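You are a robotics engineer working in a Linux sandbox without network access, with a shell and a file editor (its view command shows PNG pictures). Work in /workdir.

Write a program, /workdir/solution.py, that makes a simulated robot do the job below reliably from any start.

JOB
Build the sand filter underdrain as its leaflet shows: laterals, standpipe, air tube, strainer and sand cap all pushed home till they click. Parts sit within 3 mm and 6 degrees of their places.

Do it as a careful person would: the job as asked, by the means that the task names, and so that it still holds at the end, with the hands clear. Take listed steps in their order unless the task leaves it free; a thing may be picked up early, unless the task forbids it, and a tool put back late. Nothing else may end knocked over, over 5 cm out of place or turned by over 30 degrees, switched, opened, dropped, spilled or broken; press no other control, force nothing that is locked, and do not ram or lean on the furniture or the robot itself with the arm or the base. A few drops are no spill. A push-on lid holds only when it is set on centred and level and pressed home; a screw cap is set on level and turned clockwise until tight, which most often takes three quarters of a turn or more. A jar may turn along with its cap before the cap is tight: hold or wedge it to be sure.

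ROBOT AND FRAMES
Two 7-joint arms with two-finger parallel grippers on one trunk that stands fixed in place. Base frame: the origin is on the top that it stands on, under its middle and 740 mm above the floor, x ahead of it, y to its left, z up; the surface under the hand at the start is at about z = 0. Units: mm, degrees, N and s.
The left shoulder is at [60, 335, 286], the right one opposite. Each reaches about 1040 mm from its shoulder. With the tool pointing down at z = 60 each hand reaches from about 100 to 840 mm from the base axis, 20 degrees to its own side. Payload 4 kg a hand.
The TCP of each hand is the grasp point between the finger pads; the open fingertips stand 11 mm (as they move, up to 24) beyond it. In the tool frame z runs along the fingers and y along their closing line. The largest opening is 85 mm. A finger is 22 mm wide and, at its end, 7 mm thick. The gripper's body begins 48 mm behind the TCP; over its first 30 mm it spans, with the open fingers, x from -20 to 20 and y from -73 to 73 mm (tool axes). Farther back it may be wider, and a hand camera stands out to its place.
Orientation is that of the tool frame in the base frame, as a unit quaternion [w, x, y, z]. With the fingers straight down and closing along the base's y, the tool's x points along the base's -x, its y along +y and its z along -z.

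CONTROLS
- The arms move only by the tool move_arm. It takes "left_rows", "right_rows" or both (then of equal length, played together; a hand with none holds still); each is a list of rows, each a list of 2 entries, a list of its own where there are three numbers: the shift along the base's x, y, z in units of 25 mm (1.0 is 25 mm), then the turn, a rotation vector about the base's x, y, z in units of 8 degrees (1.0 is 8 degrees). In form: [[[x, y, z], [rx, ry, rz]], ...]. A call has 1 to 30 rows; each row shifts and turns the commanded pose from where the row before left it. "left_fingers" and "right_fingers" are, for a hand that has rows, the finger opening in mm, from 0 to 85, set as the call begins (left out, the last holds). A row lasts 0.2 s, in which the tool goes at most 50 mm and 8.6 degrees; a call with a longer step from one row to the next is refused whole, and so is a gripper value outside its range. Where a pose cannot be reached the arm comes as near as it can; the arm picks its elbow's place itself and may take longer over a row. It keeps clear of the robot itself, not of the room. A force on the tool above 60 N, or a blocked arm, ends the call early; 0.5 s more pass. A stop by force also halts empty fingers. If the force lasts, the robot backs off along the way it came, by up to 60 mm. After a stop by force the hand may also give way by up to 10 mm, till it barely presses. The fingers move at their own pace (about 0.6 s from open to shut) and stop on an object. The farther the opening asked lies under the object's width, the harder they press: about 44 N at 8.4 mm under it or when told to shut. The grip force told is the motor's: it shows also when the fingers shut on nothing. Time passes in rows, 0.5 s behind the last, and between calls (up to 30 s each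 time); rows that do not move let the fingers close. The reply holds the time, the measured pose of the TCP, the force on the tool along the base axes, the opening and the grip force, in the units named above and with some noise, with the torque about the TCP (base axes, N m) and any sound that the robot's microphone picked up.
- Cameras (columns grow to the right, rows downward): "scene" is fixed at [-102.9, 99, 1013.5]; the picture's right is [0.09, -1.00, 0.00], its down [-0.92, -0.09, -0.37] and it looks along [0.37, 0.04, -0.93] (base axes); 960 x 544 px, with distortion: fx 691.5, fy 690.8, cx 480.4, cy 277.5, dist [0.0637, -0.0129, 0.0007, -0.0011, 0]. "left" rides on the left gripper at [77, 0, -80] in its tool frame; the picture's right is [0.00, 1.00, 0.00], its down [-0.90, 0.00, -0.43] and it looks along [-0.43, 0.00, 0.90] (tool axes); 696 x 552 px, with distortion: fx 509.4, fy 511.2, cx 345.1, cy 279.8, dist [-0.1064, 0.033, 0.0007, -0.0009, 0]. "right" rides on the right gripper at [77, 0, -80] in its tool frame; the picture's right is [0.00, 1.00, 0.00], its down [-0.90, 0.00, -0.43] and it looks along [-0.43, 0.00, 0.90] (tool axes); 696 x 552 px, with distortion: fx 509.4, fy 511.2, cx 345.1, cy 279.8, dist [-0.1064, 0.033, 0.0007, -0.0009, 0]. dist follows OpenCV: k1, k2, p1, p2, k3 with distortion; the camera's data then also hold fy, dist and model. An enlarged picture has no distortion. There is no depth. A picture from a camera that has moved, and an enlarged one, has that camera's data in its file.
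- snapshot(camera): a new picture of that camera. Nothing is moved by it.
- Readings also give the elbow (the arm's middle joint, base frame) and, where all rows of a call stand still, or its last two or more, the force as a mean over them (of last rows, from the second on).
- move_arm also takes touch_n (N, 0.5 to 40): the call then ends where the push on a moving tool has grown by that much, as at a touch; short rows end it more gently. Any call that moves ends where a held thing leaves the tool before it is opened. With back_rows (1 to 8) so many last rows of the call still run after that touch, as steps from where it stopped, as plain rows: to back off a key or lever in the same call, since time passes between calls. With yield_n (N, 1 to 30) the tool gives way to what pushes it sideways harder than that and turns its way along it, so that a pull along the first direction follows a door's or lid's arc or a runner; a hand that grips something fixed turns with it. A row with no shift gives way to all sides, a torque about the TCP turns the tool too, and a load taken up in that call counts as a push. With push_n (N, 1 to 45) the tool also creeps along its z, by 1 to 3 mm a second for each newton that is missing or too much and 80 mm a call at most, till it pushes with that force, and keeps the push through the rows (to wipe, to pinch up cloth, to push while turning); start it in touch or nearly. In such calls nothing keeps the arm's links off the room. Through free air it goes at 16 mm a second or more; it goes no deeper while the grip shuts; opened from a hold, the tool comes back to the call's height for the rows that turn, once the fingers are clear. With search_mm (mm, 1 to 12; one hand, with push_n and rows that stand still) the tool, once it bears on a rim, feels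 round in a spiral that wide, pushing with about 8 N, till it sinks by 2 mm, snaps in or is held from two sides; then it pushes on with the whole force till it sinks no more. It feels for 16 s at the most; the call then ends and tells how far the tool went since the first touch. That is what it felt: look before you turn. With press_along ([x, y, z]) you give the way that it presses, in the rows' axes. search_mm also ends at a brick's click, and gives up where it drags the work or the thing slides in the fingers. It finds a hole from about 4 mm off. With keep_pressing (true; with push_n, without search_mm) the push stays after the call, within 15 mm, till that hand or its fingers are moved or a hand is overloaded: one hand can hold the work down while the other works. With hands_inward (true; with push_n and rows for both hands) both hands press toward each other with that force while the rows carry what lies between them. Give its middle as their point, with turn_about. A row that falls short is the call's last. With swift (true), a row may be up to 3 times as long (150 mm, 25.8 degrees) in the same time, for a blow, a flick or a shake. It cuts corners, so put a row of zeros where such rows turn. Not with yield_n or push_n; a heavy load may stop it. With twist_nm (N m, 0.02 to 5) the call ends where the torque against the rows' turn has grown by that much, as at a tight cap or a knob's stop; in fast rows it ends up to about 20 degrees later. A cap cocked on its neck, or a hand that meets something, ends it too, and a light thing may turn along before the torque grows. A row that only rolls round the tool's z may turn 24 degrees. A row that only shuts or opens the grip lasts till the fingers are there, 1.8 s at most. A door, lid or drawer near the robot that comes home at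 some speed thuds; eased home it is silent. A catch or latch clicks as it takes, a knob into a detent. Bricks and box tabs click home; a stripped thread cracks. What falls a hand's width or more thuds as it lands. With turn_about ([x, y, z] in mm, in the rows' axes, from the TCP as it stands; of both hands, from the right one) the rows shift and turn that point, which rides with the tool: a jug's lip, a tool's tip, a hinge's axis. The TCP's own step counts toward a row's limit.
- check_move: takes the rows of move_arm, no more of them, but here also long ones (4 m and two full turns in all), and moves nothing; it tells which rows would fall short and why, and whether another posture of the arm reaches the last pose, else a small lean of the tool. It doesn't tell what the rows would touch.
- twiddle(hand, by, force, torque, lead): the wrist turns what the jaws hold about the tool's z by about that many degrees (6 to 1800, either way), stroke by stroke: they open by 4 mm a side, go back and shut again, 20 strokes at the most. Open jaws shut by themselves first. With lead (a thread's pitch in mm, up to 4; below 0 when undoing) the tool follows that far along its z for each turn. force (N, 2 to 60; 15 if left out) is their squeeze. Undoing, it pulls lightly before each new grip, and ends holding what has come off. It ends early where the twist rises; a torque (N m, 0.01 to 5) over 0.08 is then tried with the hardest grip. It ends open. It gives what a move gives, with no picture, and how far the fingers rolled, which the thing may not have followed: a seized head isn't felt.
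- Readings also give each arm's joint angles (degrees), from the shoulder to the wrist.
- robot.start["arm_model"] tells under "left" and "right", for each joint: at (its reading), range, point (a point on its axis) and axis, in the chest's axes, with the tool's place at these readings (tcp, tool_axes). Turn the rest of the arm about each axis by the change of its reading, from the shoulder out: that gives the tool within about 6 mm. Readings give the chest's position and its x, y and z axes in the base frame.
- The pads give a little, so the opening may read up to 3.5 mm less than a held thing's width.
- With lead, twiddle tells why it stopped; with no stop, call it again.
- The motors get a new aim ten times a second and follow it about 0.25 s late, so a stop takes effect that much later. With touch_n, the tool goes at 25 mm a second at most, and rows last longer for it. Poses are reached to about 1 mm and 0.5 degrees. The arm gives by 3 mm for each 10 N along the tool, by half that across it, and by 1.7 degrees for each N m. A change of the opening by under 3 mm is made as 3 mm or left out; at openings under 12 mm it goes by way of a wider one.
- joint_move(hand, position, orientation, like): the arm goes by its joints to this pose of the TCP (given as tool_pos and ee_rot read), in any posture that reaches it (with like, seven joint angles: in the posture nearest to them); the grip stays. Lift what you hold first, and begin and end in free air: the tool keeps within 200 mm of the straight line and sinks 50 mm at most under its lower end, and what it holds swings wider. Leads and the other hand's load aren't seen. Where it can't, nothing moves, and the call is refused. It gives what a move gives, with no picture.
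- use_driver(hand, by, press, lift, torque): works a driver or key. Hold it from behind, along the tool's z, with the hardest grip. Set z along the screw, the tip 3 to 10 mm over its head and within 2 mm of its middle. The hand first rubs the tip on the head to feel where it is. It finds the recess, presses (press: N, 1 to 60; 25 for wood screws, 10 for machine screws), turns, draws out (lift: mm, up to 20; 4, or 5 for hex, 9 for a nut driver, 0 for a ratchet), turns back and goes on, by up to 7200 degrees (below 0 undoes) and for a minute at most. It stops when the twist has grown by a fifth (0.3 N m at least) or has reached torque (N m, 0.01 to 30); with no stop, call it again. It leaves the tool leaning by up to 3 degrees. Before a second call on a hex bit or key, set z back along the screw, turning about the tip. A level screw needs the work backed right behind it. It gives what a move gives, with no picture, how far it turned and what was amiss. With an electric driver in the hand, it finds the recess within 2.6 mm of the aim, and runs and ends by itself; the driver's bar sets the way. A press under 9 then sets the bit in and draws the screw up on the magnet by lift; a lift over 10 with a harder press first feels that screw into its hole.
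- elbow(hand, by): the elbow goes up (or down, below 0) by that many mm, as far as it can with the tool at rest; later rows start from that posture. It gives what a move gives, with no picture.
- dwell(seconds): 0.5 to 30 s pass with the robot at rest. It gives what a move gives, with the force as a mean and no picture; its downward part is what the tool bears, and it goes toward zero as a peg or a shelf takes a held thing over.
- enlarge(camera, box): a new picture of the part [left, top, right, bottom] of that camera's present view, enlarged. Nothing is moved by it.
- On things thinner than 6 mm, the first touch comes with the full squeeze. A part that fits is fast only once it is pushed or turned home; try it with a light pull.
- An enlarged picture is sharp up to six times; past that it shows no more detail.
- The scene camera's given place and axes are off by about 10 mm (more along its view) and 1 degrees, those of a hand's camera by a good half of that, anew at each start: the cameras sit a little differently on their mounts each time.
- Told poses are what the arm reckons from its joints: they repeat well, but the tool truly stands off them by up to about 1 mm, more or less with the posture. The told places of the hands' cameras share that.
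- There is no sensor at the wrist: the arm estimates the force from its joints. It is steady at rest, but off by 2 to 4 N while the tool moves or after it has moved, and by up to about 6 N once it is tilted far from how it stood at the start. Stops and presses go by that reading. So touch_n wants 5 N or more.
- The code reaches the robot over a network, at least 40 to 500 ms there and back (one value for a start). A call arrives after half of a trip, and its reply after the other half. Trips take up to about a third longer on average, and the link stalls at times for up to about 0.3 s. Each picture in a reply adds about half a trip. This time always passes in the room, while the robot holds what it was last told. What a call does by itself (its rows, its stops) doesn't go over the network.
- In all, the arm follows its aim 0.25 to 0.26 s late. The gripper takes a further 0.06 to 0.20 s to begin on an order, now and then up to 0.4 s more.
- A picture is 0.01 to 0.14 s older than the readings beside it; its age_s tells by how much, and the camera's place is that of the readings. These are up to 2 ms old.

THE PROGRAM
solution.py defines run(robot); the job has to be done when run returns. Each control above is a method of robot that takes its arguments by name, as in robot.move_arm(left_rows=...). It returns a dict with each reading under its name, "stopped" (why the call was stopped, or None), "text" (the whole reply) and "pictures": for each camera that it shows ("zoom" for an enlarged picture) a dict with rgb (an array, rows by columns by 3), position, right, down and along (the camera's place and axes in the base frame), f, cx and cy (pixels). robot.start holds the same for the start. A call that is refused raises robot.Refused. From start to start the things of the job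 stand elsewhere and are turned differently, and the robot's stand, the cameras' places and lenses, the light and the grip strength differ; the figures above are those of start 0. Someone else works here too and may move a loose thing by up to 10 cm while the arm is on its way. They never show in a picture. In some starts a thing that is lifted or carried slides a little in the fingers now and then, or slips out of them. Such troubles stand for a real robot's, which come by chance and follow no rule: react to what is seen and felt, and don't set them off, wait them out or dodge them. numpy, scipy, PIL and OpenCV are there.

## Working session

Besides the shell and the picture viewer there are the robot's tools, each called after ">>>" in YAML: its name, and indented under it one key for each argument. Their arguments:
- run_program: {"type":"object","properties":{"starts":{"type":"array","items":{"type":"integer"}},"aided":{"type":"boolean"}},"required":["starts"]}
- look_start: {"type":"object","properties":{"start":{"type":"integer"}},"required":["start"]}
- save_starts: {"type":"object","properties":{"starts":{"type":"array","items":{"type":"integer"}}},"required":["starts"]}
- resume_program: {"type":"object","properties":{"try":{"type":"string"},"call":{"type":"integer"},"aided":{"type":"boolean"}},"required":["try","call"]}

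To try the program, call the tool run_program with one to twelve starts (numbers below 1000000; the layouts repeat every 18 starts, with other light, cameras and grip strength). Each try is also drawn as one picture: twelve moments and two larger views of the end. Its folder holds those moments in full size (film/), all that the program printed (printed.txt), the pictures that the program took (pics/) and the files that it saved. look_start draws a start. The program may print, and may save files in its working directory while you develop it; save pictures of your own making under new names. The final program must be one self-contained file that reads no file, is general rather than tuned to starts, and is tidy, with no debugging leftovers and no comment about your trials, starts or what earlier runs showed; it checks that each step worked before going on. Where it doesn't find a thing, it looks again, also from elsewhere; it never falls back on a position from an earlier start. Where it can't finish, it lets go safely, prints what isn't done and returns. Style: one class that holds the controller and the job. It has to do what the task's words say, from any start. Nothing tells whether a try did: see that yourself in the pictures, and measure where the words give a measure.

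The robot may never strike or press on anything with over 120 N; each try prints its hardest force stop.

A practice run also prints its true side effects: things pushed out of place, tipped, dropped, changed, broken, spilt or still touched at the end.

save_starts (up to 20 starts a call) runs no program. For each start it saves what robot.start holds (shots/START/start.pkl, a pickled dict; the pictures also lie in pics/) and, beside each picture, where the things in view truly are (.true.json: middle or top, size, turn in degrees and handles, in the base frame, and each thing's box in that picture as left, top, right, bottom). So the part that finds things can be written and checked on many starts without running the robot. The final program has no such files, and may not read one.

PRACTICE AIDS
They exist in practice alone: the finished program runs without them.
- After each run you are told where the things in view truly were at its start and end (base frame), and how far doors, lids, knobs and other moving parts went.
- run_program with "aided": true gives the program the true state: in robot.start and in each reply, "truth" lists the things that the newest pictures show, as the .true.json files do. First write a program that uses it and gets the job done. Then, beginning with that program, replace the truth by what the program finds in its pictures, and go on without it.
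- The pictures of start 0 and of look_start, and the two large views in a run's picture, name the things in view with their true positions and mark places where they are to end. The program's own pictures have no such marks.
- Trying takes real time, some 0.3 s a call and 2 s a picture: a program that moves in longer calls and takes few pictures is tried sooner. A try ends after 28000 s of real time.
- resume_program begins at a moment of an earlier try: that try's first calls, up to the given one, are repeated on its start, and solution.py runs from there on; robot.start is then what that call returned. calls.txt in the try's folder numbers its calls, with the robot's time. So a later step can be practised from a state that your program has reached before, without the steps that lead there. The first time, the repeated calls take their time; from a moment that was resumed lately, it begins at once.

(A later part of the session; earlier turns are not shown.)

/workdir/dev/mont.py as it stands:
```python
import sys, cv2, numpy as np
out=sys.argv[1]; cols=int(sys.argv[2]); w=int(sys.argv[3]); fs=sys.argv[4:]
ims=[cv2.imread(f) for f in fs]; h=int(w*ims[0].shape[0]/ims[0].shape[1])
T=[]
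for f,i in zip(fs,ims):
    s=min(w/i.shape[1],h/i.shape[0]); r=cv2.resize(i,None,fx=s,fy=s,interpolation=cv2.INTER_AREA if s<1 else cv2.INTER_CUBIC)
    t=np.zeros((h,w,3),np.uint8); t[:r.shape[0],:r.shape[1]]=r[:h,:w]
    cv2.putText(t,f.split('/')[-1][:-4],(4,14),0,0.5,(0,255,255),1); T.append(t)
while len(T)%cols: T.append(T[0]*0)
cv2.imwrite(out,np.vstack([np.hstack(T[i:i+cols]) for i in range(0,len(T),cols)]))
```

>>> run_program:
  starts: [4,6]
  aided: true

```text
start 4: the program ran to its end; ended at 112 s after 63 calls; force stops 0; side effects: none; picture: runs/014_start4/film.png
truly, at the start (base frame, mm): tube brace middle [153.0, 127.0, 15.0], turned -12.0 degrees; diffuser basket middle [372.0, 127.0, 34.0], turned -105.0 degrees; slotted lateral middle [162.0, 352.0, 27.0], turned 0.0 degrees; slotted lateral middle [214.0, 352.0, 27.0], turned 0.0 degrees; slotted lateral middle [266.0, 352.0, 27.0], turned 0.0 degrees; slotted lateral middle [318.0, 352.0, 27.0], turned 0.0 degrees; slotted lateral middle [370.0, 352.0, 27.0], turned 0.0 degrees; slotted lateral middle [422.0, 352.0, 27.0], turned 0.0 degrees; grey standpipe middle [270.0, -172.0, 31.0], turned -90.0 degrees; air tube middle [439.0, -66.0, 27.0], turned 180.0 degrees; air strainer middle [317.0, 33.0, 17.0], turned 19.0 degrees; sand cap middle [118.0, 19.0, 16.0], turned 71.0 degrees; vacuum head leaflet middle [569.0, 440.0, 133.0], turned -90.0 degrees; underdrain leaflet middle [569.0, 10.0, 133.0], turned -90.0 degrees; underdrain hub middle [270.0, 110.0, 44.0], turned -90.0 degrees; orange swim shorts middle [310.0, 623.0, 9.0], its own corners (two of the hem, then the upper outer ends) [[372.0, 441.0, 4.0], [386.0, 461.0, 13.0], [464.0, 575.0, 2.0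], [464.0, 564.0, 14.0]], the middle of its top edge [468.0, 754.0, 17.0], 33% lying open
truly, at the end (base frame, mm): tube brace middle [153.0, 127.0, 15.0], turned -12.0 degrees; diffuser basket middle [372.0, 127.0, 34.0], turned -105.0 degrees; grey standpipe middle [270.0, -172.0, 31.0], turned -90.0 degrees; air tube middle [439.0, -66.0, 27.0], turned 180.0 degrees; air strainer middle [317.0, 33.0, 17.0], turned 19.0 degrees; sand cap middle [118.0, 19.0, 16.0], turned 71.0 degrees; underdrain hub middle [270.0, 110.0, 44.0], turned -90.0 degrees; underdrain board middle [290.0, 110.0, 14.0], turned -90.0 degrees; kit box leaflet middle [454.0, -410.0, 121.0], turned -90.0 degrees; teal swim shirt middle [254.0, -369.0, 11.0], its own corners (two of the hem, then the upper outer ends) [[230.0, -249.0, 13.0], [296.0, -251.0, 9.0], [324.0, -338.0, 9.0], [182.0, -336.0, 11.0]], the middle of its top edge [252.0, -244.0, 8.0], 27% lying open; underdrain leaflet middle [569.0, 10.0, 133.0], turned -90.0 degrees
truly, parts that move: kitchen scale tare button slides from 0 (shut) to 2 (open) mm: -0 at the start, -0 to -0 on the way, -0 at the end
right True [ 74.8  29.8  -0.9  98.8  19.   48.2 -30.4] 31.4 28
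right True [ 57.9  32.6  -0.7  98.1 -10.1  47.  -38.3] 35.2 32
right True [  75.9   29.8    0.9   98.7   17.6   50.6 -143.7] 43.8 39
left True [  51.4   14.3    0.   123.     6.7   45.8 -141.5] 72.0 63
left True [ 47.2  21.9  -0.2 118.6   0.6  47.7 -61.3] 79.3 69
left True [ 43.5   9.2  -1.  130.1  -3.2  35.4  43.3] 87.9 76
brace True [  73.    23.3    0.6  126.2    6.4   46.  -114.9] 99.9 85
basket True [ 45.   31.9   0.8 103.2  13.   57.  -89.8] 104.5 90
strainer True [  56.6   37.4   -0.8   96.3   10.3   60.4 -100.7] 107.4 92
cap True [ 85.4  20.    0.  127.5  10.3  32.6 -94.1] 112.1 96

start 6: the program ran to its end; ended at 106 s after 62 calls; force stops 0; side effects: none; picture: runs/014_start6/film.png
truly, at the start (base frame, mm): tube brace middle [215.0, 178.0, 15.0], turned 94.0 degrees; diffuser basket middle [112.0, -70.0, 25.0], turned -103.0 degrees; slotted lateral middle [212.0, 302.0, 27.0], turned 0.0 degrees; slotted lateral middle [264.0, 302.0, 27.0], turned 0.0 degrees; slotted lateral middle [316.0, 302.0, 27.0], turned 0.0 degrees; slotted lateral middle [368.0, 302.0, 27.0], turned 0.0 degrees; slotted lateral middle [420.0, 302.0, 27.0], turned 0.0 degrees; slotted lateral middle [472.0, 302.0, 27.0], turned 0.0 degrees; grey standpipe middle [320.0, -222.0, 31.0], turned -90.0 degrees; air tube middle [489.0, -116.0, 27.0], turned 180.0 degrees; air strainer middle [398.0, -79.0, 17.0], turned 151.0 degrees; sand cap middle [184.0, 61.0, 18.0], turned 114.0 degrees; underdrain hub middle [320.0, 60.0, 44.0], turned -90.0 degrees; underdrain board middle [340.0, 60.0, 14.0], turned -90.0 degrees; underdrain leaflet middle [619.0, -40.0, 133.0], turned -90.0 degrees; vacuum head leaflet middle [619.0, 390.0, 133.0], turned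 -90.0 degrees
truly, at the end (base frame, mm): tube brace middle [215.0, 178.0, 15.0], turned 94.0 degrees; diffuser basket middle [112.0, -70.0, 25.0], turned -103.0 degrees; slotted lateral middle [264.0, 302.0, 27.0], turned 0.0 degrees; slotted lateral middle [316.0, 302.0, 27.0], turned 0.0 degrees; slotted lateral middle [368.0, 302.0, 27.0], turned 0.0 degrees; slotted lateral middle [420.0, 302.0, 27.0], turned 0.0 degrees; slotted lateral middle [472.0, 302.0, 27.0], turned 0.0 degrees; grey standpipe middle [320.0, -222.0, 31.0], turned -90.0 degrees; air tube middle [489.0, -116.0, 27.0], turned 180.0 degrees; air strainer middle [398.0, -79.0, 17.0], turned 151.0 degrees; sand cap middle [184.0, 61.0, 18.0], turned 114.0 degrees; underdrain hub middle [320.0, 60.0, 44.0], turned -90.0 degrees; underdrain board middle [340.0, 60.0, 14.0], turned -90.0 degrees; kit box leaflet middle [504.0, -460.0, 121.0], turned -90.0 degrees; underdrain leaflet middle [619.0, -40.0, 133.0], turned -90.0 degrees; teal swim shirt middle [304.0, -419.0, 11.0], its own corners (two of the hem, then the upper outer ends) [[280.0, -299.0, 13.0], [346.0, -301.0, 9.0], [374.0, -388.0, 9.0], [232.0, -386.0, 11.0]], the middle of its top edge [302.0, -294.0, 8.0], 27% lying open
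truly, parts that move: kitchen scale tare button slides from 0 (shut) to 2 (open) mm: -0 at the start, -0 to -0 on the way, -0 at the end
right True [ 65.6  26.5  -2.  105.4  20.   43.1 -24.1] 31.1 27
right True [ 49.6  31.5  -0.3 100.8 -10.9  46.7 -29.2] 34.8 30
right True [  65.1   29.7    2.5   97.7   10.1   52.9 -140.6] 43.5 37
left True [  49.8   21.7   -0.8  111.1    7.1   50.1 -140.5] 70.8 60
left True [ 45.8  29.2  -1.4 105.2   1.4  54.  -61.1] 77.8 66
left True [ 57.4  15.4  -1.4 124.   21.9  34.  -18.8] 82.2 70
brace True [  58.8   21.3    0.8  129.9   12.1   42.9 -104.8] 89.5 76
basket True [  75.7   50.2    1.4   74.    -7.9   84.1 -147.1] 95.9 82
strainer True [ 56.2  53.1  -0.3  62.3   9.2  78.3 -96.5] 100.6 86
cap True [  62.9   41.     0.3   96.9   -1.4   71.2 -137.3] 105.7 90
```

```bash
ls /workdir/runs
```

```text
002_start1
003_start0
004_start0
005_start0
006_start0
007_start0
008_start0
009_start0
010_start0
011_start0
012_start0
013_start0
014_start4
014_start6
```

```bash
cd /workdir; ls runs/014_start4/pics | grep png | tr '\n' ' '; python3 dev/mont.py pics/a.png 5 390 $(ls runs/014_start4/pics/*.png | grep -v 000_)
```

```text
000_left.png 000_right.png 000_scene.png 012_right.png 013_zoom.png 015_zoom.png 016_zoom.png 017_zoom.png 022_right.png 026_right.png 031_right.png 043_left.png 051_left.png 056_left.png 061_left.png 068_left.png 073_left.png 076_left.png 081_left.png 
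```

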